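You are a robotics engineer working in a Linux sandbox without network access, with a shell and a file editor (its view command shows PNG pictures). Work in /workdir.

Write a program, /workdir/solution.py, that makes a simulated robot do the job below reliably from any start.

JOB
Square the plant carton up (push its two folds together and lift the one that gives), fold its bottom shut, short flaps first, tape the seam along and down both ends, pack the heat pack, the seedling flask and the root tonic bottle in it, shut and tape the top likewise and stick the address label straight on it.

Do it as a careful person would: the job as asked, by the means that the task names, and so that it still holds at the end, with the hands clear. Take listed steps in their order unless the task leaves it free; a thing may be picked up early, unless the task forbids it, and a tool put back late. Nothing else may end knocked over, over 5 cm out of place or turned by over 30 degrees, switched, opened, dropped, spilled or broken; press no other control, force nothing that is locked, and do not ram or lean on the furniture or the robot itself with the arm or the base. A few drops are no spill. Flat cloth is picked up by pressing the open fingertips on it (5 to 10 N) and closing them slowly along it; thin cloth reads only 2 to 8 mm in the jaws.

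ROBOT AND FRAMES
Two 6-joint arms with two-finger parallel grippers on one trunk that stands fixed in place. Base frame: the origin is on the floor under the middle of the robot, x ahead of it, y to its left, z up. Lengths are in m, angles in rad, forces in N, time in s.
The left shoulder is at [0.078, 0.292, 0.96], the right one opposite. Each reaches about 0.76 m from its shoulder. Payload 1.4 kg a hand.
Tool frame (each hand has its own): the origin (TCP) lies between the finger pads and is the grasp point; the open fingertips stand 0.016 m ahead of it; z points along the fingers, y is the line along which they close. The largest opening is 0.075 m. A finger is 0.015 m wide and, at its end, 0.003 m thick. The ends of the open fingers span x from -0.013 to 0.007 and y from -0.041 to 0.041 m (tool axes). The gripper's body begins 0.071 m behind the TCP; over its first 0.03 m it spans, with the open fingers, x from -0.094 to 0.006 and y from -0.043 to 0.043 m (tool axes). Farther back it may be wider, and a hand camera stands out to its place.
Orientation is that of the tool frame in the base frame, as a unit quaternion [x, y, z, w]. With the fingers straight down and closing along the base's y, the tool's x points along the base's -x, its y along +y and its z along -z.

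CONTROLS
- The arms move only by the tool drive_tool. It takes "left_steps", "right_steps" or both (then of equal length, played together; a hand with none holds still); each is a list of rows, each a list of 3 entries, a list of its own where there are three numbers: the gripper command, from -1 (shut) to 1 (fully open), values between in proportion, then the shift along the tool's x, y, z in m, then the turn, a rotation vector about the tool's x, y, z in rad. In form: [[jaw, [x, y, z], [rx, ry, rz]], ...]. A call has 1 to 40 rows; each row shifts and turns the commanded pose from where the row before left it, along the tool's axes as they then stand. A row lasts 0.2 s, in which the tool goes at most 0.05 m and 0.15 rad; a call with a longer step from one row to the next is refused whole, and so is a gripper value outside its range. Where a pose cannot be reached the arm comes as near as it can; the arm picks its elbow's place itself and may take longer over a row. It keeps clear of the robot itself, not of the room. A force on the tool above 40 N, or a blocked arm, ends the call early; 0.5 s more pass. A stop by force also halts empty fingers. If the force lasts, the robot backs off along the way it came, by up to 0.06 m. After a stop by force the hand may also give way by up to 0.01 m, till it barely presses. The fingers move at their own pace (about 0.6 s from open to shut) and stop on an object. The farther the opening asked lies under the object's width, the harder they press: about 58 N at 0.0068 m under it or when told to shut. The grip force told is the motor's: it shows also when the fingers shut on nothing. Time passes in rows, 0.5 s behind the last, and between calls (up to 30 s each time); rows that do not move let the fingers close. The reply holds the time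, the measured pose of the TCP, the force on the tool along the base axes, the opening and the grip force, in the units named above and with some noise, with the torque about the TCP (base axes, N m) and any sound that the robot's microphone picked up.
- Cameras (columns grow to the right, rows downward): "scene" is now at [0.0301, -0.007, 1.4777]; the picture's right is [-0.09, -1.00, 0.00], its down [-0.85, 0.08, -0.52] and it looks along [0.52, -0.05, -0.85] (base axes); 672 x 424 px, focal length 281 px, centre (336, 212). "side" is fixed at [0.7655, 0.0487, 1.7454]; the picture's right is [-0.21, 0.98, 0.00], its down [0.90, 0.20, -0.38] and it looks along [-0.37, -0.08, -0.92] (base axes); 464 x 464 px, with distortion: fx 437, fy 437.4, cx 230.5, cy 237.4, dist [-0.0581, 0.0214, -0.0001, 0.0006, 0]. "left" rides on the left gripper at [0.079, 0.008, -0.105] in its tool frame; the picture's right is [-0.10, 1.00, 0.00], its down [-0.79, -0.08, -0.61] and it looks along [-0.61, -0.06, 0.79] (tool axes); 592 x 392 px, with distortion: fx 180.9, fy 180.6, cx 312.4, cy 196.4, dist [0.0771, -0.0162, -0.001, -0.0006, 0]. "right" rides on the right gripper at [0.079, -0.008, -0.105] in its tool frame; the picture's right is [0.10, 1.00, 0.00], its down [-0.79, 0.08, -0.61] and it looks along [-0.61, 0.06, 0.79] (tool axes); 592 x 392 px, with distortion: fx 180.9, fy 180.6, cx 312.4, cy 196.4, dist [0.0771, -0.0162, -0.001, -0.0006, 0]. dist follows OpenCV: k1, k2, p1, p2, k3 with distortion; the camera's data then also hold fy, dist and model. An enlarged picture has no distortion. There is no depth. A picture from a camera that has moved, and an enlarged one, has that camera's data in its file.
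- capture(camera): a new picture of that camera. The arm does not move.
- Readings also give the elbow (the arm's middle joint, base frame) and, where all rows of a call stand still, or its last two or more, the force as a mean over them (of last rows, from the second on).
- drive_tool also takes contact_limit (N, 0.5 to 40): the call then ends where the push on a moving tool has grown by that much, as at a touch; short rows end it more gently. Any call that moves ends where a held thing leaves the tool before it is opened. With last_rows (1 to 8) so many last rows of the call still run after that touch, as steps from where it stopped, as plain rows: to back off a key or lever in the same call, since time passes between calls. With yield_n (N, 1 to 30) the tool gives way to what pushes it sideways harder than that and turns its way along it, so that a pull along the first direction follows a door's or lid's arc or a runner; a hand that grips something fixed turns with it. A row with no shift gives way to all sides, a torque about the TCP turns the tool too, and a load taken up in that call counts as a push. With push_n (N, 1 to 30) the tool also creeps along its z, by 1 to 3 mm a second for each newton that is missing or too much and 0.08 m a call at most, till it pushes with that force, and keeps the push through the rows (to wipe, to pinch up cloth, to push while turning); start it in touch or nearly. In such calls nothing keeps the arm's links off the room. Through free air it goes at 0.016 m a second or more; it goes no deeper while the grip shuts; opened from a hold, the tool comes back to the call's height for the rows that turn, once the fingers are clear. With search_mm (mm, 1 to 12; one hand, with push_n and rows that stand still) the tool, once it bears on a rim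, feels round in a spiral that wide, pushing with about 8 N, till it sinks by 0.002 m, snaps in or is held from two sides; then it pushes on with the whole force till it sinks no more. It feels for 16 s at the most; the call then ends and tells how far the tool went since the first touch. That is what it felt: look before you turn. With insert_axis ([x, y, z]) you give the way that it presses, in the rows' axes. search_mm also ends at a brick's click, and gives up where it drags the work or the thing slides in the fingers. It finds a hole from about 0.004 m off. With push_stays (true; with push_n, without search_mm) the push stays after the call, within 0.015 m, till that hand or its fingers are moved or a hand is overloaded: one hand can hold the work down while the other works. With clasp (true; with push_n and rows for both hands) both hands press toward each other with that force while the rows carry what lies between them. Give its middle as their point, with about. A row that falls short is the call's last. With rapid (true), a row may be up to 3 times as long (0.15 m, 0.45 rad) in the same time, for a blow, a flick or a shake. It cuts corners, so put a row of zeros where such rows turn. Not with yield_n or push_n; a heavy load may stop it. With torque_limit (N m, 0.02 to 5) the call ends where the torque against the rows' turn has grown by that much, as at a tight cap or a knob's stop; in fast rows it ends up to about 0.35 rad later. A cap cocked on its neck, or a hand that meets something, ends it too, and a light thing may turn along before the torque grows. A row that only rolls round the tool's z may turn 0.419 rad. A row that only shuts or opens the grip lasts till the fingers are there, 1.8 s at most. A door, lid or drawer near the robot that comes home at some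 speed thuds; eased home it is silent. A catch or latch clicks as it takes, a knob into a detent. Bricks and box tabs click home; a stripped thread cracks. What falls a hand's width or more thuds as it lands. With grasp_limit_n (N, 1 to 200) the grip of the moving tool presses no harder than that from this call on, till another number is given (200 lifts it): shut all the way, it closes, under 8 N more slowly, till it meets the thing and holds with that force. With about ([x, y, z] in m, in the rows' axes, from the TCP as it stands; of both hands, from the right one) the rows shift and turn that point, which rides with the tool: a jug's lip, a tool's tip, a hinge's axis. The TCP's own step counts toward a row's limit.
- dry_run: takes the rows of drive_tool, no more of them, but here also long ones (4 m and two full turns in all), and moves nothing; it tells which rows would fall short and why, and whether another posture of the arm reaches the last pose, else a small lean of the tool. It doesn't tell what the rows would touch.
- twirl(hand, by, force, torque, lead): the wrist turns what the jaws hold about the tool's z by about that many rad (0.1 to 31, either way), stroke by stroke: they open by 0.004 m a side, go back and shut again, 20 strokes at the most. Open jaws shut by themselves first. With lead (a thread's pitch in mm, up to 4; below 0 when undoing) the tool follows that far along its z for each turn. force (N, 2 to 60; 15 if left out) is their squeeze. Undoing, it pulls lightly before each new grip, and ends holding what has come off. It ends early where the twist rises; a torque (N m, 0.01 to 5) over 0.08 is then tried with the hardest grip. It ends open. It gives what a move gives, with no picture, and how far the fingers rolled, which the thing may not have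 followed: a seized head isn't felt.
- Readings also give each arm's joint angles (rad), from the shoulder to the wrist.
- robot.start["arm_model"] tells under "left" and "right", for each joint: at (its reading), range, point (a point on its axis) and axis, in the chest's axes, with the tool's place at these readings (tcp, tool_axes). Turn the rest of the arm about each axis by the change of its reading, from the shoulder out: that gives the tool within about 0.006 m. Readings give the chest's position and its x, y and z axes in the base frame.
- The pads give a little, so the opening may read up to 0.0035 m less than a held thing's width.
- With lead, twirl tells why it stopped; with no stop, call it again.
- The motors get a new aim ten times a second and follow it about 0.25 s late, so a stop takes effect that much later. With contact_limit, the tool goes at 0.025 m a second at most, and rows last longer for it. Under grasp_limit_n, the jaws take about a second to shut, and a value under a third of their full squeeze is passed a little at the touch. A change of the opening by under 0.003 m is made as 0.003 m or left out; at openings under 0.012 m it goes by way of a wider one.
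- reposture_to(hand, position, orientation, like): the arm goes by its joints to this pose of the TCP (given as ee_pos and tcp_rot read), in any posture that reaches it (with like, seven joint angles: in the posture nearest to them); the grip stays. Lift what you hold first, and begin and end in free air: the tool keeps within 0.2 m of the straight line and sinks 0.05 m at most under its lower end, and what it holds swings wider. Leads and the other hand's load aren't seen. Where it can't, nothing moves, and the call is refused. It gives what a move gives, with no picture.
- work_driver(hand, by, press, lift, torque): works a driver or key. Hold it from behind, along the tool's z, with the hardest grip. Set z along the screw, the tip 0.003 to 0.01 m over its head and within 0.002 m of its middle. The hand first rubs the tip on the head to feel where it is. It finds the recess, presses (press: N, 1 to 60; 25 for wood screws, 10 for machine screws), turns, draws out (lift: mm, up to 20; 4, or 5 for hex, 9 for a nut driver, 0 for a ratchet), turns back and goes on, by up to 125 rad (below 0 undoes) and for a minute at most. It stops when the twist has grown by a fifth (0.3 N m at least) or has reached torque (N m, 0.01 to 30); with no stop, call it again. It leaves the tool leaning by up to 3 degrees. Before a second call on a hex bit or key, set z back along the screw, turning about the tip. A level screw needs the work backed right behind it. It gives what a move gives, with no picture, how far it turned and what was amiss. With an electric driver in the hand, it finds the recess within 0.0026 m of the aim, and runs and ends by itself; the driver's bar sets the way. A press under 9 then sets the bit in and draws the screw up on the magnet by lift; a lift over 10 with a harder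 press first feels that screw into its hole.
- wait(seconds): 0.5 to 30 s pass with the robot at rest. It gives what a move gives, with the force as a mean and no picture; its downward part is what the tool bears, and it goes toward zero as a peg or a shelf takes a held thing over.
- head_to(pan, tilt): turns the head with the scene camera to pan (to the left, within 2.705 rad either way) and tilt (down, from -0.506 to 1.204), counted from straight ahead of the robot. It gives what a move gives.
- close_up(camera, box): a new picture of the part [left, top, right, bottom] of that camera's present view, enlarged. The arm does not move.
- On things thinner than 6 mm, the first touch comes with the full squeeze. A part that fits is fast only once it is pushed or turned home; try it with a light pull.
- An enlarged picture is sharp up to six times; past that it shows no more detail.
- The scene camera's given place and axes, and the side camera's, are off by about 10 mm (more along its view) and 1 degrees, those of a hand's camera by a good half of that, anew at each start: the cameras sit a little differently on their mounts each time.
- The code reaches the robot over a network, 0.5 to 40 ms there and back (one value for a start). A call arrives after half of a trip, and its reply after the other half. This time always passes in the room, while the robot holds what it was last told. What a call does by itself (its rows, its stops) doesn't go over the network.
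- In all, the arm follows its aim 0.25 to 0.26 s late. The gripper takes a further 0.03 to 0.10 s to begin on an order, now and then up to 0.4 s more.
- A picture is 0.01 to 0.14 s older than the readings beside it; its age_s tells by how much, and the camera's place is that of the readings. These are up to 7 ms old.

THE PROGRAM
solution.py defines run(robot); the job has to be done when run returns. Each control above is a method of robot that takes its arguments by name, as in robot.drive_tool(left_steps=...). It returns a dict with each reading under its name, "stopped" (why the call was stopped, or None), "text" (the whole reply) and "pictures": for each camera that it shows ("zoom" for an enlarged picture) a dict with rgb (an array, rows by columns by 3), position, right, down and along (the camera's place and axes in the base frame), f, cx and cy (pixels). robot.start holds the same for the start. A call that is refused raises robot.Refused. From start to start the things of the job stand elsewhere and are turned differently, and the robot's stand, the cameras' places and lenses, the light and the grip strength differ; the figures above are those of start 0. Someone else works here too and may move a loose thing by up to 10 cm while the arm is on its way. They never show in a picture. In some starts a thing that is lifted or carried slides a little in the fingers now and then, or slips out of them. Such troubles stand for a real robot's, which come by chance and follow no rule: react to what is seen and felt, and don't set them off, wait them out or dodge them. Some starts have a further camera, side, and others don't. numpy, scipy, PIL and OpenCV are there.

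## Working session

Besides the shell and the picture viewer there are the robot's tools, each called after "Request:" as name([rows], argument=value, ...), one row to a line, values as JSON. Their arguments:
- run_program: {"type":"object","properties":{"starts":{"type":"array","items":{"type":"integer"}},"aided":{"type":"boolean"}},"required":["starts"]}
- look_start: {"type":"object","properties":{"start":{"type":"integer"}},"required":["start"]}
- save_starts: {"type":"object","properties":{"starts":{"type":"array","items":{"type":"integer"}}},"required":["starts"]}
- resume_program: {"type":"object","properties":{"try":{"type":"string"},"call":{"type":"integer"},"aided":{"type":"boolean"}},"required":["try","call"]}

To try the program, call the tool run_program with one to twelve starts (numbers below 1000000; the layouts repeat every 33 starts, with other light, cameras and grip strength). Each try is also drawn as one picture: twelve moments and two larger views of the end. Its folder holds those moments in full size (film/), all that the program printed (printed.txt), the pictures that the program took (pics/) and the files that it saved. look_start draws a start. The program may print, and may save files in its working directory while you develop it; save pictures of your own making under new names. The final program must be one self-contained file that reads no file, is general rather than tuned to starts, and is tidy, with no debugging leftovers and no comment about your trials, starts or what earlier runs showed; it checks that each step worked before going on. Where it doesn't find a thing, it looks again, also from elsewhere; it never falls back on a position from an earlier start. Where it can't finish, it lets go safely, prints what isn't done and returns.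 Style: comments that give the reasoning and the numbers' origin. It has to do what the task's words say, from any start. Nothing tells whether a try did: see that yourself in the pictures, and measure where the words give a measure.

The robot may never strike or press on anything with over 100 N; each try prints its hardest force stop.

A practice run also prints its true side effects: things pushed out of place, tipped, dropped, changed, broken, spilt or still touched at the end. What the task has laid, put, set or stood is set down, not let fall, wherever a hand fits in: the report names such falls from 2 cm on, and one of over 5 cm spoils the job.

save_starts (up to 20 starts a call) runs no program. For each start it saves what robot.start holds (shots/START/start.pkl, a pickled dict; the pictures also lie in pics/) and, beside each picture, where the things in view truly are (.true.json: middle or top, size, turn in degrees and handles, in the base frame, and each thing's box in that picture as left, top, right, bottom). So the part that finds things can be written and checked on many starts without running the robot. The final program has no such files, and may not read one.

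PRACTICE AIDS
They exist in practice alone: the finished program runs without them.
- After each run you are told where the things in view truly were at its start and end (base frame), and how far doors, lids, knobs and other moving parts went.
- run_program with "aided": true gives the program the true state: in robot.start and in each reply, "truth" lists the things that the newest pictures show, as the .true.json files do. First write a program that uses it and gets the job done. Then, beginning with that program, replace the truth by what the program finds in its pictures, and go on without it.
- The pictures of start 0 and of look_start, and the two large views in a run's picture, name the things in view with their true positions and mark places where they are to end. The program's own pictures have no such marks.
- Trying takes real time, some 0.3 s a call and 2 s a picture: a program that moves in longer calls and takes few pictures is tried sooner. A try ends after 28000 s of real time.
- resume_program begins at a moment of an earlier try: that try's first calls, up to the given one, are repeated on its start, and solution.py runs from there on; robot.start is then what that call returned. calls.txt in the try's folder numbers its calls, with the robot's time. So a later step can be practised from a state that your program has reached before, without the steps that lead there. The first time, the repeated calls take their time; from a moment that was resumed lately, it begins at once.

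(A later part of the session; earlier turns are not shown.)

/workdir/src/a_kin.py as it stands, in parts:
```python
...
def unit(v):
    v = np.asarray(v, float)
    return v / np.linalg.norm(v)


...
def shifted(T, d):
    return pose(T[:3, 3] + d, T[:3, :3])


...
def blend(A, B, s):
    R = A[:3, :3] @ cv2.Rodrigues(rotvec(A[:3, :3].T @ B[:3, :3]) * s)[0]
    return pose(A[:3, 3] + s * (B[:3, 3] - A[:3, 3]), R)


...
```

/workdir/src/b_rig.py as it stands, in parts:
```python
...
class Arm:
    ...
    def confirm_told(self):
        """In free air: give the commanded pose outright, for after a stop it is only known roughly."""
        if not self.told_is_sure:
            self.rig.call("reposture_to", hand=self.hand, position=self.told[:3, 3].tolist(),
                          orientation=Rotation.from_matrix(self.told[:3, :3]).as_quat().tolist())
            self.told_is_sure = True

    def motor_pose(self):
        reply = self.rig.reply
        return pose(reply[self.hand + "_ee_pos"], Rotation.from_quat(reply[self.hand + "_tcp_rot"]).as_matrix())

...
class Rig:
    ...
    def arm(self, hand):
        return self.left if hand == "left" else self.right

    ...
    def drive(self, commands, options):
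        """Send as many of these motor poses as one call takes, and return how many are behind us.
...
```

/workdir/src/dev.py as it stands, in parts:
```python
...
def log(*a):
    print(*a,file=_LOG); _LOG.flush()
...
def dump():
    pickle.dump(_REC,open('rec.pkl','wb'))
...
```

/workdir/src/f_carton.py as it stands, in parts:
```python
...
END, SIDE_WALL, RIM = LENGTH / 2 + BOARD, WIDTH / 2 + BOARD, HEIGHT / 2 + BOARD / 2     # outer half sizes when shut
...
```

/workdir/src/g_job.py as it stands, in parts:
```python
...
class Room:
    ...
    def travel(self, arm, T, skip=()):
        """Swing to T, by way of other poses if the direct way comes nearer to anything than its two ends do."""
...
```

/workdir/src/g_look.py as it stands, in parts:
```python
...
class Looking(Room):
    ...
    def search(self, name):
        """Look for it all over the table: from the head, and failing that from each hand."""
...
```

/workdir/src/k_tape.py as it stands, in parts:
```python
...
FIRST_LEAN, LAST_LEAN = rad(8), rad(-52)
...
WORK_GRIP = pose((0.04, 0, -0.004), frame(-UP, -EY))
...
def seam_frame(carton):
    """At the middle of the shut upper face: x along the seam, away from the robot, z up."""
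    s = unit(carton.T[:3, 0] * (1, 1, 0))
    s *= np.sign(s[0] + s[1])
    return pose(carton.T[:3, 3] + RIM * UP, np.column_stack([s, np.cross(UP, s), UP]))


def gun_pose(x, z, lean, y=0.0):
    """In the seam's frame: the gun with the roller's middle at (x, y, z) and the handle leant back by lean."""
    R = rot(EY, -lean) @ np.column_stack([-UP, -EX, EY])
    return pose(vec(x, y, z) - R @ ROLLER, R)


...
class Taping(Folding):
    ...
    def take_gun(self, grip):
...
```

```bash
cd /workdir && cat src/dev.py exp/all.py mk tl dg lg
```

```text
import pickle, sys, time as _time
np.set_printoptions(precision=4,suppress=True,linewidth=170)
_LOG=open('log.txt','w')
_REC=[]
_N0=0
_STATE=None
def ncall(): return _N0+len(_REC)
def log(*a):
    print(*a,file=_LOG); _LOG.flush()
_call=Rig.call
def _c(self,name,**args):
    r=_call(self,name,**args)
    _REC.append(dict(n=ncall()+1,name=name,args=args,aim={a.hand:a.aim for a in self.arms},told={a.hand:a.told for a in self.arms},r={k:v for k,v in r.items() if k!='pictures'},last={k:v for k,v in self.reply.items() if k not in('pictures','arm_model','truth','text')},
        pics={c:{a:b for a,b in p.items() if a!='rgb'} for c,p in r['pictures'].items()}))
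    if r['stopped'] or 'out of reach' in r['text']:
        log('  !! call',ncall(),name,r['stopped'],[l for l in r['text'].split('\n') if 'reach' in l])
    return r
Rig.call=_c
def st(tag,*arms,C=None,at=None):
    for a in arms or _W.rig.arms:
        M=a.read();p=apply(M,a.push_at if at is None else at)
        log('[%d]'%ncall(),tag,a.hand[0],'tip',(p if C is None else apply(inv(C),p)).round(4),'m-a',((M[:3,3]-a.aim[:3,3])*1000).round(0),'a%.1f'%math.degrees(apart(M,a.aim)[1]),'F',a.force(),'op %.4f'%a.opening())
def truth(rig,keys=None):
    for r in _REC[::-1]:
        if 'truth' in r['r']: return {t['name']:t for t in r['r']['truth']}
    return {t['name']:t for t in rig.robot.start['truth']}
def tr(rig,tag=''):
    t=truth(rig)
    c=t.get('plant carton',{})
    log('   T',tag,c.get('centre'),c.get('yaw'),c.get('tilt'),{''.join(x[0] for x in k.split()[2:]).replace('bbf','Kb').replace('btf','Kt').replace('fbf','Fb').replace('ftf','Ft').replace('lbf','Lb').replace('ltf','Lt').replace('rbf','Rb').replace('rtf','Rt'):v['now'] for k,v in sorted(t.items()) if 'now' in v and 'plant carton' in k})
def dump():
    pickle.dump(_REC,open('rec.pkl','wb'))
def zoom_at(rig,cam,p,half,name=None):
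    if cam not in _W.eyes.wide: _W.eyes.wide[cam]=View(rig.picture(cam))
    v=_W.eyes.wide[cam] if cam=='side' else _W.eyes.lens(cam)
    u=v.project(np.array(p));r=v.f[0]*half/apply(inv(v.T),p)[2];rx=r*v.size[0]/v.size[1]
    pic=rig.picture(cam,[max(0,u[0]-rx),max(0,u[1]-r),min(v.size[0],u[0]+rx),min(v.size[1],u[1]+r)])
    if name: cv2.imwrite(name+'.png',pic['rgb'][:,:,::-1])
    return pic
def snap(rig,name,p=(0.42,0.03,0.82),half=0.22,cams=('scene','side')):
    ims=[]
    for cam in cams:
        try:
            if cam in HANDS: im=rig.picture(cam)['rgb']
            else: im=zoom_at(rig,cam,p,half)['rgb']
        except Exception as e:
            log('snap',cam,e); continue
        ims.append(cv2.resize(im,(im.shape[1]*424//im.shape[0],424),interpolation=cv2.INTER_AREA))
    im=np.hstack(ims)[:,:,::-1].copy()
    cv2.putText(im,name+' [%d]'%ncall(),(5,18),0,0.6,(0,255,255),2)
    cv2.imwrite('s_%03d_%s.png'%(ncall(),name),im)
def note(*a): log('[%d]'%ncall(),*a)
_FT=find_thing;_NV=[0]
def find_thing(view,name,region,yaws=None):
    r=_FT(view,name,region,yaws)
    if (r[1]<0.75 or view.f[0]<200) and _NV[0]<40:
        _NV[0]+=1;t=truth(_W.rig) if aided(_W) else {}
        pickle.dump((view.__dict__,name,region,r,_W.places.get(name),t),open('v_%03d_%s.pkl'%(ncall(),name[:4]),'wb'))
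    return r
class W: pass
import io
class _P(pickle.Pickler):
    def persistent_id(self,o):
        if o is _W.rig.robot: return 'robot'
        if isinstance(o,type) and globals().get(o.__name__) is o and o.__name__ in _OWN: return 'c:'+o.__name__
        if isinstance(o,np.ndarray) and o.ndim==3 and o.dtype==np.uint8: return 'img'
def _load(b,robot):
    class U(pickle.Unpickler):
        def persistent_load(self,k): return robot if k=='robot' else None if k=='img' else globals()[k[2:]]
    return U(io.BytesIO(b)).load()
def ckpt(w,name):
    reply=w.rig.reply;w.rig.reply={k:v for k,v in reply.items() if k not in('pictures','arm_model','truth','text')}
    f=io.BytesIO();_P(f,4).dump(w.__dict__);w.rig.reply=reply
    pickle.dump((ncall(),f.getvalue()),open('ck_%s.pkl'%name,'wb'))
    log('CKPT',name,ncall())
_OWN=('Carton','Thing','Room','Rig','Arm','Eyes','View','Job')
def run(robot):
    global _N0
    w=Job.__new__(Job) if 'Job' in globals() else W()
    if _STATE:
        _N0,b=pickle.loads(_STATE);w.__dict__.update(_load(b,robot))
        if 'left_ee_pos' in robot.start: w.rig.reply=robot.start
    elif 'Job' in globals(): w.__init__(robot)
    else:
        w.rig=Rig(robot); w.eyes=Eyes(w.rig)
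    global _W; _W=w
    try: main(w)
    except Exception:
        import traceback; log(traceback.format_exc()); print('EXC',traceback.format_exc().strip().split(chr(10))[-1][:100])
    finally: dump()
_NAMES={'heat pack':'heat pack','seedling flask':'flask','root tonic bottle':'bottle','address label':'label','green tape gun':'gun'}
def aided(w): return 'truth' in w.rig.robot.start or any('truth' in r['r'] for r in _REC)
def tt(w):
    if not aided(w): return
    t=truth(w.rig);tr(w.rig)
    log('   I',' '.join('%s %s y%.0f t%.0f;'%(n,np.round(t[k]['handles'][0] if n=='gun' else t[k]['centre'],3).tolist(),t[k]['yaw'],t[k].get('tilt',0)) for k,n in _NAMES.items() if k in t))
def main(w):
    global DEBUG
    DEBUG=lambda tag: (snap(w.rig,tag,(0.46,0.15,0.8),0.3,('scene',)),tt(w)) if tag=='mishap' else tgun(w) if tag=='grip' else (snap(w.rig,tag,w.rig.left.aim[:3,3],0.1,('scene',)),tt(w)) if tag in('nudge','nudged','pinned') else (snap(w.rig,tag,w.rig.right.aim[:3,3],0.1,('scene','right')),tt(w)) if tag=='hover' else None
    if not hasattr(w,'next'):
        w.prepare();w.next=0;tt(w);ckpt(w,'0')
    steps=w.steps()
    while w.next<min(len(steps),LAST):
        log('=====',w.next,steps[w.next][0],'cpu %.0f'%_time.process_time())
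        try: w.do(*steps[w.next][1:]);w.next+=1
        finally: snap(w.rig,'step%d'%w.next,(0.46,0.12,0.8),0.27,('scene',));tt(w)
        ckpt(w,str(w.next))
def tgun(w):
    if not aided(w): return
    t=truth(w.rig).get('green tape gun')
    log('   G',t and {k:t[k] for k in t if k in('centre','handles','yaw','tilt')},'tool',w.rig.left.read()[:3,3])
LAST=99
#!/usr/bin/env python3
# usage: mk exp/file.py [RUN ckpt]  -> dev solution.py (optionally with the state of a checkpoint)
import sys,glob,pickle,os
os.chdir('/workdir')
s=''.join(open(f).read() for f in sorted(glob.glob('src/[a-y]_*.py')))+open('src/dev.py').read()
if len(sys.argv)>2:
    d=glob.glob('runs/%03d_start%s'%(int(sys.argv[2]),sys.argv[4] if len(sys.argv)>4 else '*'))[0];b=open(d+'/ck_%s.pkl'%sys.argv[3],'rb').read()
    s+='_STATE=%r\n'%b; print('resume try',d,'call',pickle.loads(b)[0])
s+=open(sys.argv[1]).read()
compile(s,'solution.py','exec');open('solution.py','w').write(s)
#!/usr/bin/env python3
"""./tl RUN START a b [hand] : per-call truth trace"""
import pickle,sys,numpy as np
d='/workdir/runs/%03d_start%s'%(int(sys.argv[1]),sys.argv[2]);a,b=int(sys.argv[3]),int(sys.argv[4])
import re
L={}
for l in open(d+'/log.txt'):
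    m=re.match(r'\[(\d+)\] (.*)',l)
    if m: L.setdefault(int(m[1]),[]).append(re.sub(r'\s+',' ',m[2]))
f=lambda v:' '.join('%.3f'%x for x in v)
for r in pickle.load(open(d+'/rec.pkl','rb')):
    if a<=r['n']<=b and r['name']!='close_up':
        x=r['r'];t={t['name']:t for t in x.get('truth',[])};c=t.get('plant carton')
        hs=[h for h in('left','right') if h+'_steps' in r['args']]
        s='%d %s'%(r['n'],'' if r['name']=='drive_tool' else r['name'])
        for h in hs: s+=' %s%d %s F%s o%.0f'%(h[0],len(r['args'][h+'_steps']),f(x[h+'_ee_pos']),np.round(x[h+'_contact_force']).astype(int).tolist(),1000*x[h+'_opening'])
        if c: s+=' C %s y%.0f t%.0f'%(f(c['centre']),c['yaw'],c.get('tilt',0))
        fl={k[13:].replace('back','K').replace('front','F').replace('left','L').replace('right','R').replace(' bottom flap','b').replace(' top flap','t'):v['now'] for k,v in t.items() if k.endswith('flap')}
        s+=' '+' '.join('%s%.0f'%kv for kv in sorted(fl.items()) if kv[0] in sys.argv[5:])
        if x.get('stopped'): s+=' STOP '+x['stopped'][:60]
        if x.get('heard'): s+=' '+x['heard'][:30]
        if '-n' in sys.argv: s+=' | '+' | '.join(L.get(r['n'],[]))[:110]
        print(s.replace(', ',','))
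#!/bin/bash
# ./dg RUN : digest of mishaps per start
for d in /workdir/runs/$(printf %03d $1)_start${2:-*}; do
echo -n "$(basename $d | cut -d_ -f2): "
grep -E "=====|MISHAP|Failed|Error|!!" $d/log.txt | grep -v "raise" | awk '/=====/{s=$2;next} {sub(/<run_path>\./,""); gsub(/stopped in /,""); gsub(/  +/," "); x=substr($0,1,70); y=x; gsub(/\[[0-9]+\]|call [0-9]+/,"",y); if(y==last){n++; printf "+"} else {if(s!=ls) printf "\n   S%s ",s; else printf " | "; printf "%s",x}; last=y; ls=s}' | cut -c1-${3:-420}
echo; done
#!/bin/bash
# ./lg RUN START [pattern] [n]
f=$(ls -d /workdir/runs/$(printf %03d $1)_start$2)/log.txt
grep -E "${3:-.}" $f | grep -v '^    \|^  File\|^Traceback' | tail -${4:-30} | cut -c1-${5:-200}
```

```bash
cd /workdir && cat src/a_kin.py | sed -n 1,145p | cut -c1-170 | head -150; ./tl 101 68 470 481 -n
```

```text
import copy
import math
import re
from functools import partial

import numpy as np
import cv2
from scipy.optimize import least_squares
from scipy.spatial.transform import Rotation

# ------------------------------------------------------------------ geometry

UP = np.array([0.0, 0.0, 1.0])
EX = np.array([1.0, 0.0, 0.0])
EY = np.array([0.0, 1.0, 0.0])
rad = math.radians


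def vec(*a):
    return np.array(a, float)


def unit(v):
    v = np.asarray(v, float)
    return v / np.linalg.norm(v)


def rot(axis, angle):
    return cv2.Rodrigues(unit(axis) * angle)[0]


def rotvec(R):
    return Rotation.from_matrix(R).as_rotvec()


def wrap(a):
    return (a + math.pi) % (2 * math.pi) - math.pi


def pose(p=0.0, R=np.eye(3)):
    T = np.eye(4)
    T[:3, :3] = R
    T[:3, 3] = p
    return T


def inv(T):
    return pose(-T[:3, :3].T @ T[:3, 3], T[:3, :3].T)


def apply(T, p):
    return np.asarray(p, float) @ T[:3, :3].T + T[:3, 3]


def shifted(T, d):
    return pose(T[:3, 3] + d, T[:3, :3])


def turned(T, point, axis, angle):
    """T turned about the line through point along axis."""
    R = rot(axis, angle)
    return pose(point + R @ (T[:3, 3] - point), R @ T[:3, :3])


def frame(z, y):
    """Tool axes with the fingers along z, closing as nearly as may be along y."""
    z = unit(z)
    y = unit(y - z * np.dot(y, z))
    return np.column_stack([np.cross(y, z), y, z])


def blend(A, B, s):
    R = A[:3, :3] @ cv2.Rodrigues(rotvec(A[:3, :3].T @ B[:3, :3]) * s)[0]
    return pose(A[:3, 3] + s * (B[:3, 3] - A[:3, 3]), R)


def apart(A, B):
    """Distance and angle between two poses."""
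    return (np.linalg.norm(A[:3, 3] - B[:3, 3]), np.linalg.norm(rotvec(A[:3, :3].T @ B[:3, :3])))


# ---------------------------------------------------------------- kinematics
# Link lengths and joint ranges are those of robot.start["arm_model"], turned to the zero posture.
# Joints are kept here in one sense for both arms: yaw (to the left), shoulder, elbow, wrist pitch,
# wrist yaw and roll.

SIDE = {"left": 1.0, "right": -1.0}
BASE_X, BASE_Y, SHOULDER_R, SHOULDER_Z = 0.06, 0.30, 0.02, 0.96
UPPER, FORE, FORE_BEND = 0.264, math.hypot(0.245, 0.06), math.atan2(0.06, 0.245)
WRIST, HAND_Z, HAND_X = 0.074, 0.1663, 0.044
Q_LOW = vec(-2.58, -1.536, 0.035, -1.536, -1.536, -2.059)
Q_HIGH = vec(2.58, 2.059, 3.054, 1.536, 1.536, 2.059)
TOOL_AT_ZERO = np.array([[0, 0, 1], [0, 1, 0], [-1, 0, 0]], float)


def joints_of(hand, reading):
    s, r = SIDE[hand], reading
    return vec(-s * r[0], r[1], r[3], r[4], s * (r[5] - math.pi / 2), -s * r[6])


def reading_of(hand, q):
    s = SIDE[hand]
    return [float(v) for v in (-s * q[0], q[1], 0.0, q[2], q[3], s * q[4] + math.pi / 2, -s * q[5])]


def chain(hand, q):
    """Tool pose, and a point and an axis of each joint."""
    R1 = rot(UP, q[0])
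    side = R1[:, 1]
    base = vec(BASE_X, SIDE[hand] * BASE_Y, SHOULDER_Z)
    shoulder = base + SHOULDER_R * R1[:, 0]
    elbow = shoulder + UPPER * (R1 @ vec(math.sin(q[1]), 0, math.cos(q[1])))
    a = q[1] + q[2] - FORE_BEND
    pitch_joint = elbow + FORE * (R1 @ vec(math.sin(a), 0, math.cos(a)))
    R4 = R1 @ rot(EY, q[1] + q[2] + q[3] - math.pi / 2)
    wrist = pitch_joint + WRIST * R4[:, 0]
    R6 = R4 @ rot(UP, q[4]) @ rot(EX, q[5]) @ TOOL_AT_ZERO
    T = pose(wrist + HAND_Z * R6[:, 2] + HAND_X * R6[:, 0], R6)
    return (T, np.array([base, shoulder, elbow, pitch_joint, wrist, wrist]),
            np.array([UP, side, side, side, R4[:, 2], R6[:, 2]]))


def fk(hand, q):
    return chain(hand, q)[0]


def ik(hand, T, offset=0.0):
    """Joints for a tool pose (elbow up), and by how many rad they keep off their ends (< 0: out of reach)."""
    w = T[:3, 3] - HAND_Z * T[:3, 2] - HAND_X * T[:3, 0] - (BASE_X, SIDE[hand] * BASE_Y, SHOULDER_Z)
    yaw = math.atan2(w[1], w[0])
    c, s = math.cos(yaw), math.sin(yaw)
    M = np.array([[c, s, 0], [-s, c, 0], [0, 0, 1]]) @ T[:3, :3] @ TOOL_AT_ZERO.T
    pitch = math.atan2(-M[2, 0], M[0, 0])
    r = math.hypot(w[0], w[1]) - SHOULDER_R - WRIST * math.cos(pitch)
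    z = w[2] + WRIST * math.sin(pitch)
    d = math.hypot(r, z)
    bend = math.acos(min(1.0, max(-1.0, (d * d - UPPER ** 2 - FORE ** 2) / (2 * UPPER * FORE))))
    q2 = math.atan2(r, z) - math.atan2(FORE * math.sin(bend), UPPER + FORE * math.cos(bend))
    q3 = bend + FORE_BEND
    q = vec(yaw, q2, q3, wrap(pitch - q2 - q3 + math.pi / 2), math.asin(min(1.0, max(-1.0, M[1, 0]))),
            math.atan2(-M[1, 2], M[1, 1]))
    margin = min((q - offset - Q_LOW).min(), (Q_HIGH - q + offset).min())
    # A stretched elbow is stiff to steer, so the last centimetres of reach count as a joint's end too.
    return q, min(margin, (UPPER + FORE - 0.004 - d) * 10)

470  l1 0.254 -0.092 1.080 F[3,-8,-3] o22 C 0.404 0.089 0.871 y-150 t90  | 
471  l5 0.276 -0.080 1.078 F[0,-4,-8] o22 C 0.404 0.089 0.871 y-150 t90  | steer [-0.1255 -0.055 0.1396 0. 0. ] [-0.1303 0.0004 -0.0585] None
472  l1 0.278 -0.079 1.077 F[-1,-2,-5] o22 C 0.404 0.089 0.871 y-150 t90  | steer [-0.1255 -0.055 0.1396 2. 0. ] [-0.1266 0.0011 -0.0585] None
473  l1 0.279 -0.079 1.077 F[-4,3,-6] o22 C 0.404 0.089 0.871 y-150 t90  | steer [-0.1266 -0.055 0.1396 4. 0. ] [-0.1259 0.0012 -0.0583] None
474  l1 0.280 -0.079 1.078 F[-7,6,-7] o22 C 0.404 0.089 0.871 y-150 t90  | steer [-0.1266 -0.055 0.1396 5.7 0.55 ] [-0.1244 0.0013 -0.0579] None
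475  l4 0.281 -0.079 1.094 F[-4,-2,-8] o22 C 0.404 0.089 0.871 y-150 t90  rip | steer [-0.1266 -0.04 0.1396 5.7 1.1 ] [-0.1237 -0.0005 -0.0418] rip
476  l4 0.284 -0.078 1.111 F[-5,-3,-10] o22 C 0.404 0.089 0.871 y-150 t90  rip | steer [-0.1266 -0.022 0.1396 5.7 1.1 ] [-0.123 -0.0016 -0.0252] rip
477  l3 0.283 -0.077 1.125 F[-4,-2,-8] o22 C 0.404 0.089 0.871 y-150 t90  rip | steer [-0.1266 -0.008 0.1396 5.7 1.1 ] [-0.123 -0.0006 -0.0111] rip
478  l1 0.282 -0.077 1.127 F[0,-5,-4] o22 C 0.404 0.089 0.871 y-150 t90  | steer [-0.1266 -0.008 0.1396 2. 1.1 ] [-0.1252 -0.0007 -0.0092] None
479  l1 0.279 -0.074 1.099 F[-1,1,-1] o22 C 0.404 0.089 0.871 y-150 t90  STOP stopped in row 1 (left hand): the arm was blocked; the comma snap | 
480  l13 0.257 -0.074 1.242 F[-1,3,-10] o22 C 0.404 0.089 0.871 y-150 t90  | 
481  r2 0.499 0.040 0.989 F[0,0,-1] o75 C 0.404 0.088 0.871 y-150 t90  | 
```

```bash
cd /workdir && cat > /tmp/b.py <<'E'
import pickle,numpy as np
R=pickle.load(open('/workdir/runs/101_start68/rec.pkl','rb'))
for r in R:
    if 476<=r['n']<=479:
        x=r['r'];print(r['n'],np.round(r['args']['left_steps'][-1][1],4),np.round(r['args']['left_steps'][-1][2],4),x['left_joint angles'],x['time'],r['told']['left'][:3,3].round(3))
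        if r['n']==479: print(x['text'][:700])
E
python3 /tmp/b.py; cat > /tmp/c.py <<'E'
import pickle,glob,re,collections
C=collections.Counter()
for f in glob.glob('/workdir/runs/*/rec.pkl'):
    try: R=pickle.load(open(f,'rb'))
    except Exception: continue
    for r in R:
        s=r['r'].get('stopped')
        if s: C[re.sub(r'[\d.]+','#',s)[:200]]+=1
for k,v in C.most_common(): print(v,k)
E
python3 /tmp/c.py
```

```text
476 [-0.0043  0.0013  0.0007] [-0.0006  0.0003 -0.0012] [1.045, -0.239, 0.0, 2.381, -0.653, 1.566, -0.11] 673.4 [ 0.297 -0.065  1.155]
477 [-0.0045  0.0013  0.0004] [-0.0005  0.0003 -0.0011] [1.045, -0.262, 0.0, 2.339, -0.59, 1.566, -0.11] 674.6 [ 0.297 -0.063  1.173]
478 [ 0.0003 -0.0202 -0.0022] [ 0.0673 -0.005  -0.0767] [1.047, -0.269, 0.0, 2.339, -0.588, 1.564, -0.106] 675.4 [ 0.296 -0.061  1.186]
479 [-0.0088  0.0033  0.002 ] [ 0.0096 -0.0132  0.0004] [1.035, -0.265, 0.0, 2.342, -0.48, 1.531, -0.093] 676.7 [ 0.279 -0.071  1.181]
time: 676.7
left_ee_pos: [0.2789, -0.0741, 1.0988]
left_tcp_rot: [0.394, 0.598, -0.33, 0.615]
left_contact_force: [-0.6, 0.6, -1.4]
left_wrist_torque: [-0.07, -0.04, -0.03]
left_opening: 0.0217
left_gripper_force: 54.2
left_joint angles: [1.035, -0.265, 0.0, 2.342, -0.48, 1.531, -0.093]
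left_elbow: [0.0349, 0.342, 1.2149]
right_ee_pos: [0.4952, 0.0384, 0.948]
right_tcp_rot: [0.598, -0.588, -0.409, -0.361]
right_contact_force: [-0.4, -0.3, 0.7]
right_wrist_torque: [0.15, -0.08, 0.06]
right_opening: 0.075
right_gripper_force: 0.0
right_joint angles: [0.429, 0.733, 0.0, 1.25, 0.487, 0.545, -0.768]
right_elbow: [0.2391, -0.2179, 1.1561]
left joints allow a turn about the tool's z of: [1.92, -2.0
72 stopped in row # (right hand): the arm was blocked (hand on something outside); the commanded pose is now the measured one
11 stopped in row # (right hand): the arm was blocked; the commanded pose is now the measured one
5 stopped in row # (right hand): the force on the tool passed its limit at # N (the readings are from after the stop); the commanded pose is now the measured one
4 stopped in row # (left hand): the arm was blocked; the commanded pose is now the measured one
4 stopped in row # (left hand): the held thing left the tool; the commanded pose is now the measured one
3 stopped in row # (right hand): the held thing left the tool; the commanded pose is now the measured one
2 stopped in row # (left hand): the force on the tool passed its limit at # N (the readings are from after the stop); the commanded pose is now the measured one
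2 stopped in row # (left hand): the arm was blocked (hand on something outside); the commanded pose is now the measured one
```

```bash
cd /workdir && cat > /tmp/c.py <<'E'
import pickle,glob,re,collections,numpy as np
from scipy.spatial.transform import Rotation as Ro
def P(x,h):
    T=np.eye(4);T[:3,:3]=Ro.from_quat(x[h+'_tcp_rot']).as_matrix();T[:3,3]=x[h+'_ee_pos'];return T
def ap(A,B): return np.linalg.norm(A[:3,3]-B[:3,3]),np.linalg.norm(Ro.from_matrix(A[:3,:3].T@B[:3,:3]).as_rotvec())
out=[]
for f in sorted(glob.glob('/workdir/runs/*/rec.pkl')):
    if int(f.split('/')[3][:3])<60: continue
    try: R=pickle.load(open(f,'rb'))
    except Exception: continue
    prev=None
    for r in R:
        x=r['r']
        if r['name']=='drive_tool' and prev is not None and 'told' in r:
            for h in('left','right'):
                st=r['args'].get(h+'_steps')
                if not st: continue
                s=x.get('stopped') or ''
                b='blocked' in s and h in s
                if s and not b: continue
                k=int(re.search(r'row (\d+)',s)[1]) if b else len(st)
                T0=r['told'][h];T=T0.copy()
                for row in st[:k]:
                    D=np.eye(4);D[:3,3]=row[1];D[:3,:3]=Ro.from_rotvec(row[2]).as_matrix();T=T@D
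                M0,M1=P(prev,h),P(x,h)
                out.append((f.split('/')[3],r['n'],h,b,k,len(st),ap(T0,M0),ap(T,M0),ap(T,M1),ap(T0,T),ap(M0,M1),x['time']-prev['time'],'outside' in s))
        if 'left_ee_pos' in x: prev=x
pickle.dump(out,open('/tmp/lag.pkl','wb'))
f=lambda a:'%.3f/%.2f'%a
for o in out:
    if o[3] and (o[7][0]<0.1 or o[2]=='left'): print(o[0],o[1],o[2],'row',o[4],o[5],'lag0',f(o[6]),'cmd-M0',f(o[7]),'cmd',f(o[9]),'dt %.1f'%o[11],o[12])
print('not blocked, little motion, big lag')
L=[o for o in out if not o[3] and o[8][0]>0.055 and o[10][0]<0.0015 and o[9][0]>0.004]
print(len(L))
for o in L[::max(1,len(L)//16)]: print(o[0],o[1],o[2],o[5],'lag0',f(o[6]),'lag1',f(o[8]),'cmd',f(o[9]),'mv %.4f'%o[10][0],'dt %.1f'%o[11])
E
python3 /tmp/c.py
```

```text
091_start37 360 left row 1 1 lag0 0.051/0.16 cmd-M0 0.057/0.18 cmd 0.006/0.02 dt 1.3 False
092_start61 204 left row 2 2 lag0 0.063/0.15 cmd-M0 0.134/0.34 cmd 0.071/0.19 dt 1.5 True
092_start61 259 left row 2 2 lag0 0.065/0.16 cmd-M0 0.134/0.35 cmd 0.070/0.19 dt 1.4 True
101_start68 479 left row 1 1 lag0 0.054/0.18 cmd-M0 0.063/0.19 cmd 0.010/0.02 dt 1.3 False
not blocked, little motion, big lag
127
067_start17 298 left 1 lag0 0.047/0.17 lag1 0.055/0.22 cmd 0.014/0.07 mv 0.0012 dt 0.7
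071_start17 325 left 12 lag0 0.105/0.21 lag1 0.208/0.42 cmd 0.105/0.21 mv 0.0002 dt 0.7
072_start17 279 right 1 lag0 0.096/0.31 lag1 0.121/0.39 cmd 0.025/0.08 mv 0.0009 dt 0.7
087_start36 586 left 1 lag0 0.061/0.06 lag1 0.060/0.07 cmd 0.011/0.07 mv 0.0014 dt 0.7
092_start51 276 right 1 lag0 0.087/0.27 lag1 0.093/0.29 cmd 0.007/0.02 mv 0.0014 dt 0.9
096_start34 251 right 6 lag0 0.109/0.29 lag1 0.109/0.30 cmd 0.008/0.02 mv 0.0012 dt 1.7
096_start36 366 right 6 lag0 0.109/0.28 lag1 0.109/0.30 cmd 0.007/0.02 mv 0.0010 dt 1.8
096_start39 379 right 1 lag0 0.056/0.17 lag1 0.058/0.18 cmd 0.005/0.00 mv 0.0011 dt 0.7
096_start42 396 right 6 lag0 0.120/0.30 lag1 0.120/0.31 cmd 0.006/0.02 mv 0.0012 dt 1.7
096_start51 415 right 2 lag0 0.057/0.17 lag1 0.059/0.18 cmd 0.005/0.01 mv 0.0014 dt 1.0
096_start53 312 right 6 lag0 0.108/0.29 lag1 0.108/0.30 cmd 0.008/0.02 mv 0.0007 dt 1.7
096_start61 441 right 6 lag0 0.109/0.29 lag1 0.109/0.30 cmd 0.008/0.02 mv 0.0009 dt 1.7
096_start65 383 right 6 lag0 0.108/0.28 lag1 0.108/0.29 cmd 0.008/0.02 mv 0.0007 dt 1.8
101_start68 464 right 1 lag0 0.075/0.24 lag1 0.100/0.32 cmd 0.026/0.08 mv 0.0015 dt 0.7
101_start72 312 right 2 lag0 0.056/0.17 lag1 0.060/0.19 cmd 0.006/0.00 mv 0.0010 dt 0.9
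101_start76 307 right 1 lag0 0.053/0.15 lag1 0.056/0.16 cmd 0.004/0.00 mv 0.0007 dt 0.8
102_start73 274 right 1 lag0 0.062/0.18 lag1 0.061/0.18 cmd 0.004/0.00 mv 0.0001 dt 0.8
102_start73 281 right 8 lag0 0.063/0.18 lag1 0.066/0.18 cmd 0.008/0.00 mv 0.0009 dt 2.2
103_start73 232 right 8 lag0 0.099/0.29 lag1 0.095/0.29 cmd 0.008/0.00 mv 0.0013 dt 2.1
```

```bash
cd /workdir && cat > /tmp/d.py <<'E'
import pickle,numpy as np
out=pickle.load(open('/tmp/lag.pkl','rb'))
f=lambda a:'%.3f/%.2f'%a
print('blocked right, no suffix')
for o in out:
    if o[3] and not o[12] and o[2]=='right': print(o[0],o[1],o[2],'row',o[4],o[5],'lag0',f(o[6]),'cmd-M0',f(o[7]),'cmd',f(o[9]),'dt %.1f'%o[11],o[12])
print('not blocked, tiny motion')
L=sorted([o for o in out if not o[3] and o[10][0]<0.0009 and o[9][0]>0.005 and o[8][0]>0.035 and o[11]<1.0],key=lambda o:-o[8][0])
print(len(L))
for o in L[:22]: print(o[0],o[1],o[2],o[5],'lag0',f(o[6]),'lag1',f(o[8]),'cmd',f(o[9]),'mv %.4f %.3f'%o[10],'dt %.1f'%o[11])
E
python3 /tmp/d.py; ./tl 91 37 357 360 -n
```

```text
blocked right, no suffix
096_start34 217 right row 6 6 lag0 0.110/0.33 cmd-M0 0.110/0.33 cmd 0.000/0.00 dt 2.3 False
096_start34 350 right row 6 6 lag0 0.111/0.32 cmd-M0 0.111/0.32 cmd 0.000/0.00 dt 2.2 False
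096_start36 232 right row 6 6 lag0 0.113/0.33 cmd-M0 0.113/0.33 cmd 0.000/0.00 dt 2.2 False
096_start36 309 right row 6 6 lag0 0.112/0.32 cmd-M0 0.112/0.32 cmd 0.000/0.00 dt 2.2 False
096_start36 369 right row 6 6 lag0 0.113/0.33 cmd-M0 0.113/0.33 cmd 0.000/0.00 dt 2.3 False
096_start36 446 right row 6 6 lag0 0.113/0.33 cmd-M0 0.113/0.33 cmd 0.000/0.00 dt 2.2 False
096_start36 581 right row 6 6 lag0 0.113/0.33 cmd-M0 0.113/0.33 cmd 0.000/0.00 dt 2.3 False
096_start53 266 right row 6 6 lag0 0.109/0.32 cmd-M0 0.109/0.32 cmd 0.000/0.00 dt 2.2 False
096_start53 315 right row 6 6 lag0 0.111/0.32 cmd-M0 0.111/0.32 cmd 0.000/0.00 dt 2.3 False
096_start53 374 right row 3 3 lag0 0.109/0.30 cmd-M0 0.109/0.32 cmd 0.006/0.02 dt 1.7 False
096_start65 540 right row 6 6 lag0 0.111/0.32 cmd-M0 0.111/0.32 cmd 0.000/0.00 dt 2.2 False
not blocked, tiny motion
48
071_start17 325 left 12 lag0 0.105/0.21 lag1 0.208/0.42 cmd 0.105/0.21 mv 0.0002 0.002 dt 0.7
071_start17 327 left 11 lag0 0.103/0.18 lag1 0.206/0.35 cmd 0.103/0.18 mv 0.0001 0.002 dt 0.8
071_start17 326 left 10 lag0 0.102/0.17 lag1 0.203/0.35 cmd 0.102/0.17 mv 0.0003 0.002 dt 0.8
071_start17 324 right 9 lag0 0.092/0.30 lag1 0.183/0.59 cmd 0.092/0.30 mv 0.0001 0.002 dt 0.8
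071_start17 325 right 12 lag0 0.092/0.30 lag1 0.182/0.59 cmd 0.092/0.30 mv 0.0004 0.000 dt 0.7
071_start17 324 left 9 lag0 0.090/0.21 lag1 0.179/0.42 cmd 0.090/0.21 mv 0.0005 0.000 dt 0.8
071_start17 327 right 11 lag0 0.090/0.28 lag1 0.178/0.56 cmd 0.090/0.28 mv 0.0001 0.000 dt 0.8
071_start17 326 right 10 lag0 0.090/0.28 lag1 0.178/0.56 cmd 0.090/0.28 mv 0.0001 0.002 dt 0.8
071_start17 328 right 3 lag0 0.090/0.28 lag1 0.177/0.57 cmd 0.090/0.28 mv 0.0005 0.004 dt 0.7
072_start17 279 right 1 lag0 0.096/0.31 lag1 0.121/0.39 cmd 0.025/0.08 mv 0.0009 0.005 dt 0.7
101_start76 511 right 1 lag0 0.076/0.24 lag1 0.102/0.32 cmd 0.027/0.08 mv 0.0009 0.007 dt 0.7
071_start17 304 right 1 lag0 0.091/0.29 lag1 0.088/0.28 cmd 0.005/0.02 mv 0.0009 0.004 dt 0.7
092_start53 370 left 1 lag0 0.065/0.20 lag1 0.078/0.25 cmd 0.013/0.04 mv 0.0001 0.000 dt 0.8
092_start53 371 left 5 lag0 0.067/0.21 lag1 0.078/0.23 cmd 0.028/0.04 mv 0.0001 0.000 dt 0.7
092_start53 372 left 4 lag0 0.067/0.21 lag1 0.078/0.23 cmd 0.028/0.04 mv 0.0001 0.000 dt 0.7
101_start77 398 left 1 lag0 0.049/0.18 lag1 0.060/0.22 cmd 0.012/0.05 mv 0.0009 0.002 dt 0.8
101_start72 429 right 2 lag0 0.053/0.16 lag1 0.057/0.17 cmd 0.005/0.00 mv 0.0006 0.010 dt 0.9
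101_start73 422 left 1 lag0 0.049/0.20 lag1 0.057/0.24 cmd 0.011/0.05 mv 0.0008 0.004 dt 0.8
092_start61 257 left 1 lag0 0.047/0.12 lag1 0.055/0.14 cmd 0.009/0.02 mv 0.0004 0.000 dt 0.8
069_start17 311 left 1 lag0 0.050/0.21 lag1 0.055/0.24 cmd 0.006/0.03 mv 0.0006 0.002 dt 0.7
096_start34 325 right 2 lag0 0.051/0.15 lag1 0.053/0.16 cmd 0.005/0.00 mv 0.0007 0.015 dt 0.9
096_start42 517 right 1 lag0 0.012/0.02 lag1 0.053/0.11 cmd 0.042/0.11 mv 0.0008 0.011 dt 0.9
357  l11 0.257 -0.101 1.070 F[2,-2,1] o22 C 0.419 0.081 0.871 y-150 t90  | 
358  l1 0.257 -0.104 1.076 F[0,4,-1] o22 C 0.419 0.081 0.871 y-150 t90  | 
359  l1 0.259 -0.103 1.073 F[0,-2,-7] o22 C 0.419 0.081 0.871 y-150 t90  | 
360  l1 0.256 -0.098 1.044 F[0,0,-1] o22 C 0.419 0.081 0.871 y-150 t90  STOP stopped in row 1 (left hand): the arm was blocked; the comma | 
```

```bash
cd /workdir && cat > exp/blk2.py <<'E'
def main(w):
    rig=w.rig;arm=rig.left
    w.take_gun(WORK_GRIP);w.seam=seam_frame(w.carton)
    T=w.seam@gun_pose(-END-0.06,0.02,FIRST_LEAN)@w.taken[1]
    w.travel(arm,T)
    rng=np.random.default_rng(1);res=[]
    base=arm.told.copy()
    for i in range(260):
        d=unit(rng.normal(size=3))*rng.uniform(0.003,0.014)
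        n=int(rng.choice([1,1,1,2,3]));mode=int(rng.integers(3))
        A=arm.told.copy();B=shifted(A,d)
        if np.linalg.norm(B[:3,3]-base[:3,3])>0.016: B=shifted(A,-d)
        M0=arm.motor_pose();rows=[blend(A,B,(k+1)/n) for k in range(n)]+([B] if mode==0 else [])
        try: rig.drive({arm:rows},{});b=0
        except Mishap as e: b=1
        res.append((b,n,mode==0,A,B,M0,arm.motor_pose(),rig.reply['stopped']))
        if b:
            arm.told=base.copy();arm.told_is_sure=False;arm.confirm_told()
    pickle.dump(res,open('res.pkl','wb'))
    log(sum(r[0] for r in res))
E
./mk exp/blk2.py 101 7 68
```

```text
resume try runs/101_start68 call 387
```

Request:
resume_program(try="runs/101_start68", call=387)

```text
start 68: the program ran to its end; ended at 815 s after 280 calls; force stops 0; side effects: mo gun is still touched; picture: runs/104_start68/film.png
truly, at the start (base frame, m): heat pack middle [0.596, 0.253, 0.751], turned -43.0 degrees; plant carton inside top [0.339, 0.138, 0.818], turned -96.0 degrees; seedling flask middle [0.448, 0.316, 0.779], turned -174.0 degrees; root tonic bottle middle [0.632, 0.163, 0.781], turned 154.0 degrees; address label middle [0.411, -0.302, 0.815], turned -84.0 degrees; plant carton back bottom flap middle [0.279, -0.007, 0.751], turned to 0.0 degrees (shut 90.0, open 0.0); plant carton back wall middle [0.372, -0.016, 0.751], turned to 178.0 degrees (shut 90.0, open 0.0); plant carton left bottom flap middle [0.302, 0.177, 0.748], turned to 0.0 degrees (shut 90.0, open 0.0); plant carton front bottom flap middle [0.295, 0.142, 0.742], turned to 0.0 degrees (shut 90.0, open 0.0); plant carton left wall middle [0.392, 0.168, 0.748], turned to 2.0 degrees (shut 90.0, open 0.0); plant carton back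 top flap middle [0.466, -0.026, 0.751], turned to 0.0 degrees (shut 90.0, open 0.0); green tape gun middle [0.446, 0.437, 0.769], turned 2.0 degrees; plant carton left top flap middle [0.481, 0.158, 0.748], turned to 0.0 degrees (shut 90.0, open 0.0); plant carton front top flap middle [0.481, 0.123, 0.742], turned to 0.0 degrees (shut 90.0, open 0.0); label feeder middle [0.437, -0.299, 0.777], turned -84.0 degrees
truly, at the end (base frame, m): plant carton middle [0.406, 0.086, 0.871], turned -150.0 degrees; heat pack middle [0.551, 0.447, 0.751], turned 17.0 degrees; plant carton inside top [0.443, 0.019, 0.921], turned -150.0 degrees; seedling flask middle [0.312, 0.446, 0.779], turned -139.0 degrees; root tonic bottle middle [0.395, 0.448, 0.781], turned -165.0 degrees; address label middle [0.411, -0.302, 0.815], turned -84.0 degrees; green tape gun middle [0.28, -0.126, 1.086], turned 34.0 degrees; plant carton right bottom flap middle [0.378, -0.019, 0.92], turned to 94.3 degrees (shut 90.0, open 0.0); plant carton back bottom flap middle [0.465, -0.028, 0.956], turned to 40.3 degrees (shut 90.0, open 0.0); plant carton right wall middle [0.344, -0.037, 0.871], turned to 88.0 degrees (shut 90.0, open 0.0); plant carton front bottom flap middle [0.418, 0.065, 0.957], turned to 39.6 degrees (shut 90.0, open 0.0); plant carton back wall middle [0.477, -0.05, 0.871], turned to 92.0 degrees (shut 90.0, open 0.0); pot deck middle [0.468, -0.545, 0.754], turned -2.0 degrees; parts block middle [0.358, -0.77, 0.748], turned -90.0 degrees; plant carton left bottom flap middle [0.505, 0.055, 0.924], turned to 89.6 degrees (shut 90.0, open 0.0); level float middle [0.358, -0.813, 0.789], turned -90.0 degrees
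truly, parts that move: plant carton back bottom flap turns from 90 (shut) to 0 (open) degrees: 0 at the start, -6 to 71.5 on the way, 40.3 at the end; plant carton back wall turns from 90 (shut) to 0 (open) degrees: 178 at the start, 45 to 178 on the way, 92 at the end; plant carton left bottom flap turns from 90 (shut) to 0 (open) degrees: 0 at the start, 0 to 152.7 on the way, 89.6 at the end; plant carton front bottom flap turns from 90 (shut) to 0 (open) degrees: 0 at the start, -0.5 to 70.2 on the way, 39.6 at the end; plant carton left wall turns from 90 (shut) to 0 (open) degrees: 2 at the start, 2 to 135 on the way, 88 at the end; plant carton back top flap turns from 90 (shut) to 0 (open) degrees: 0 at the start, 0 to 2.8 on the way, 0.9 at the end; plant carton left top flap turns from 90 (shut) to 0 (open) degrees: 0 at the start, 0 to 0 on the way, 0 at the end; plant carton front top flap turns from 90 (shut) to 0 (open) degrees: 0 at the start, -1.6 to 1.1 on the way, 1.1 at the end
```

```bash
cd /workdir && cat runs/104_start68/log.txt | tail -5 | cut -c1-200; cat > /tmp/e.py <<'E'
import pickle,numpy as np
res=pickle.load(open('/workdir/runs/104_start68/res.pkl','rb'))
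rows=[]
for b,n,still,A,B,M0,M1,s in res:
    d=B[:3,3]-A[:3,3];l0=A[:3,3]-M0[:3,3];l1=B[:3,3]-M0[:3,3]
    rows.append((b,n,still,np.linalg.norm(d),np.linalg.norm(l0),np.linalg.norm(l1),(M1-M0)[:3,3]@d/np.linalg.norm(d),np.linalg.norm((M1-M0)[:3,3]),l1@d/np.linalg.norm(d)))
R=np.array(rows);np.set_printoptions(precision=4,suppress=True,linewidth=150)
print(len(R),R[:,0].sum());print(R[R[:,0]>0][:20])
N=R[(R[:,0]==0)&(R[:,7]<0.001)&(R[:,3]>0.005)];print(len(N));print(N[np.argsort(-N[:,5])][:12])
E
python3 /tmp/e.py
```

```text
[390] see gun left [0.1122 0.6949] -15.458807097421632 share 0.81 moved 0.0129
[392] see gun left [0.1122 0.6955] -15.526207049974827 share 0.83 moved 0.0006
[403] pick gun 0.0217 0.022
0
260 0.0
[]
5
[[ 0.      2.      0.      0.0133  0.0488  0.0597  0.0003  0.0009  0.0509]
 [ 0.      3.      0.      0.006   0.0455  0.051   0.0001  0.0004  0.0469]
 [ 0.      1.      1.      0.0058  0.0538  0.0497  0.0004  0.0008 -0.0341]
 [ 0.      1.      0.      0.0055  0.0495  0.0494  0.0007  0.001   0.0024]
 [ 0.      1.      0.      0.0067  0.0407  0.0471 -0.0004  0.0006  0.0456]]
```

```bash
cd /workdir && python3 - <<'E'
import pickle,numpy as np
R={r['n']:r for r in pickle.load(open('/workdir/runs/101_start68/rec.pkl','rb'))}
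from scipy.spatial.transform import Rotation as Ro
T=R[476]['told']['left']
S={n:R[n]['args']['left_steps'] for n in range(476,480)}
S={n:[[float(r[0]),list(map(float,r[1])),list(map(float,r[2]))] for r in s] for n,s in S.items()}
open('solution.py','w').write('''
import numpy as np
S=%r
P=%r
Q=%r
def run(robot):
    f=open('log.txt','w');r0=robot.start
    row=S[479][0]
    def sc(k): return [row[0],[k*v for v in row[1]],[k*v for v in row[2]]]
    V={'same':[sc(1)],'still':[sc(1),sc(0)],'halves':[sc(.5)]*2,'half':[sc(.5)],'x1.5':[sc(1.5)],'x2':[sc(2)],'over':[sc(1.8),sc(-.8)],'pre':[sc(0),sc(1)],'same2':[sc(1)],'q':[sc(.25)]*4,'x.75':[sc(.75)],'same3':[sc(1)]}
    for i,(k,rows) in enumerate(V.items()):
        if i:
            robot.reposture_to(hand='left',position=P,orientation=Q)
            for n in (476,477,478): r0=robot.drive_tool(left_steps=S[n])
        r=robot.drive_tool(left_steps=rows)
        print(k,r0['left_ee_pos'],np.round(1000*(np.array(r['left_ee_pos'])-r0['left_ee_pos']),1),round(r['time']-r0['time'],1),(r['stopped'] or '')[:50],r.get('heard'),file=f);f.flush()
'''%(S,T[:3,3].tolist(),Ro.from_matrix(T[:3,:3]).as_quat().tolist()))
E
```

```text
(no output)
```

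Request:
resume_program(try="runs/101_start68", call=478)

```text
start 68: the program ran to its end; ended at 731 s after 56 calls; force stops 0; side effects: mo carton back bottom is still touched; mo carton front bottom is still touched; mo gun is still touched; picture: runs/105_start68/film.png
truly, at the start (base frame, m): heat pack middle [0.596, 0.253, 0.751], turned -43.0 degrees; plant carton inside top [0.339, 0.138, 0.818], turned -96.0 degrees; seedling flask middle [0.448, 0.316, 0.779], turned -174.0 degrees; root tonic bottle middle [0.632, 0.163, 0.781], turned 154.0 degrees; address label middle [0.411, -0.302, 0.815], turned -84.0 degrees; plant carton back bottom flap middle [0.279, -0.007, 0.751], turned to 0.0 degrees (shut 90.0, open 0.0); plant carton back wall middle [0.372, -0.016, 0.751], turned to 178.0 degrees (shut 90.0, open 0.0); plant carton left bottom flap middle [0.302, 0.177, 0.748], turned to 0.0 degrees (shut 90.0, open 0.0); plant carton front bottom flap middle [0.295, 0.142, 0.742], turned to 0.0 degrees (shut 90.0, open 0.0); plant carton left wall middle [0.392, 0.168, 0.748], turned to 2.0 degrees (shut 90.0, open 0.0); plant carton back top flap middle [0.466, -0.026, 0.751], turned to 0.0 degrees (shut 90.0, open 0.0); green tape gun middle [0.446, 0.437, 0.769], turned 2.0 degrees; plant carton left top flap middle [0.481, 0.158, 0.748], turned to 0.0 degrees (shut 90.0, open 0.0); plant carton front top flap middle [0.481, 0.123, 0.742], turned to 0.0 degrees (shut 90.0, open 0.0); label feeder middle [0.437, -0.299, 0.777], turned -84.0 degrees
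truly, at the end (base frame, m): plant carton middle [0.404, 0.089, 0.871], turned -150.0 degrees; heat pack middle [0.551, 0.447, 0.751], turned 17.0 degrees; plant carton inside top [0.442, 0.022, 0.921], turned -150.0 degrees; seedling flask middle [0.312, 0.446, 0.779], turned -139.0 degrees; root tonic bottle middle [0.395, 0.448, 0.781], turned -165.0 degrees; address label middle [0.411, -0.302, 0.815], turned -84.0 degrees; plant carton left bottom flap middle [0.504, 0.059, 0.922], turned to 91.7 degrees (shut 90.0, open 0.0); plant carton back bottom flap middle [0.458, -0.014, 0.927], turned to 90.5 degrees (shut 90.0, open 0.0); plant carton front bottom flap middle [0.423, 0.055, 0.927], turned to 90.4 degrees (shut 90.0, open 0.0); green tape gun middle [0.284, -0.077, 1.067], turned 11.0 degrees; plant carton back wall middle [0.477, -0.047, 0.871], turned to 91.9 degrees (shut 90.0, open 0.0); plant carton right bottom flap middle [0.377, -0.017, 0.92], turned to 94.3 degrees (shut 90.0, open 0.0); plant carton right wall middle [0.344, -0.035, 0.871], turned to 88.1 degrees (shut 90.0, open 0.0); plant carton front top flap middle [0.405, 0.088, 0.778], turned to 1.5 degrees (shut 90.0, open 0.0); plant carton right top flap middle [0.344, -0.035, 0.782], turned to -0.0 degrees (shut 90.0, open 0.0); carton leaflet middle [0.806, 0.032, 0.873], turned -92.0 degrees
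truly, parts that move: plant carton back bottom flap turns from 90 (shut) to 0 (open) degrees: 0 at the start, 0 to 90.5 on the way, 90.5 at the end; plant carton back wall turns from 90 (shut) to 0 (open) degrees: 178 at the start, 91.9 to 178 on the way, 91.9 at the end; plant carton left bottom flap turns from 90 (shut) to 0 (open) degrees: 0 at the start, 0 to 91.7 on the way, 91.7 at the end; plant carton front bottom flap turns from 90 (shut) to 0 (open) degrees: 0 at the start, 0 to 90.4 on the way, 90.4 at the end; plant carton left wall turns from 90 (shut) to 0 (open) degrees: 2 at the start, 2 to 2 on the way, 2 at the end; plant carton back top flap turns from 90 (shut) to 0 (open) degrees: 0 at the start, -0.4 to 1 on the way, 0.1 at the end; plant carton left top flap turns from 90 (shut) to 0 (open) degrees: 0 at the start, 0 to 0 on the way, 0 at the end; plant carton front top flap turns from 90 (shut) to 0 (open) degrees: 0 at the start, 0 to 2.7 on the way, 1.5 at the end
```

```bash
cd /workdir && cat runs/105_start68/log.txt
```

```text
same [0.2811, -0.0762, 1.1276] [1.7 0.6 5.1] 0.8  None
still [0.2832, -0.0715, 1.1402] [-1.7 -1.7  0.7] 1.0  None
halves [0.2856, -0.0737, 1.1395] [-2.4 -1.   1. ] 1.1  None
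half [0.2859, -0.0735, 1.1391] [-2.  -0.2  0.6] 0.7  None
x1.5 [0.2853, -0.0741, 1.1398] [-1.7 -1.9  1.4] 0.7  None
x2 [0.2848, -0.0731, 1.1395] [-2.6 -2.9  3.4] 0.7  None
over [0.2846, -0.073, 1.1388] [-1.7 -2.5  2.9] 1.0  None
pre [0.2858, -0.0739, 1.1386] [-1.6 -1.5  1.4] 1.0  None
same2 [0.2854, -0.0733, 1.1391] [-2.5 -0.8  1.3] 0.8  None
q [0.2845, -0.0705, 1.1399] [-0.8 -1.3  0.3] 1.5  None
x.75 [0.2857, -0.0715, 1.1395] [-1.  -1.7  0. ] 0.7  None
same3 [0.2857, -0.0734, 1.1393] [-1.8 -0.1  0.6] 0.7  None
```

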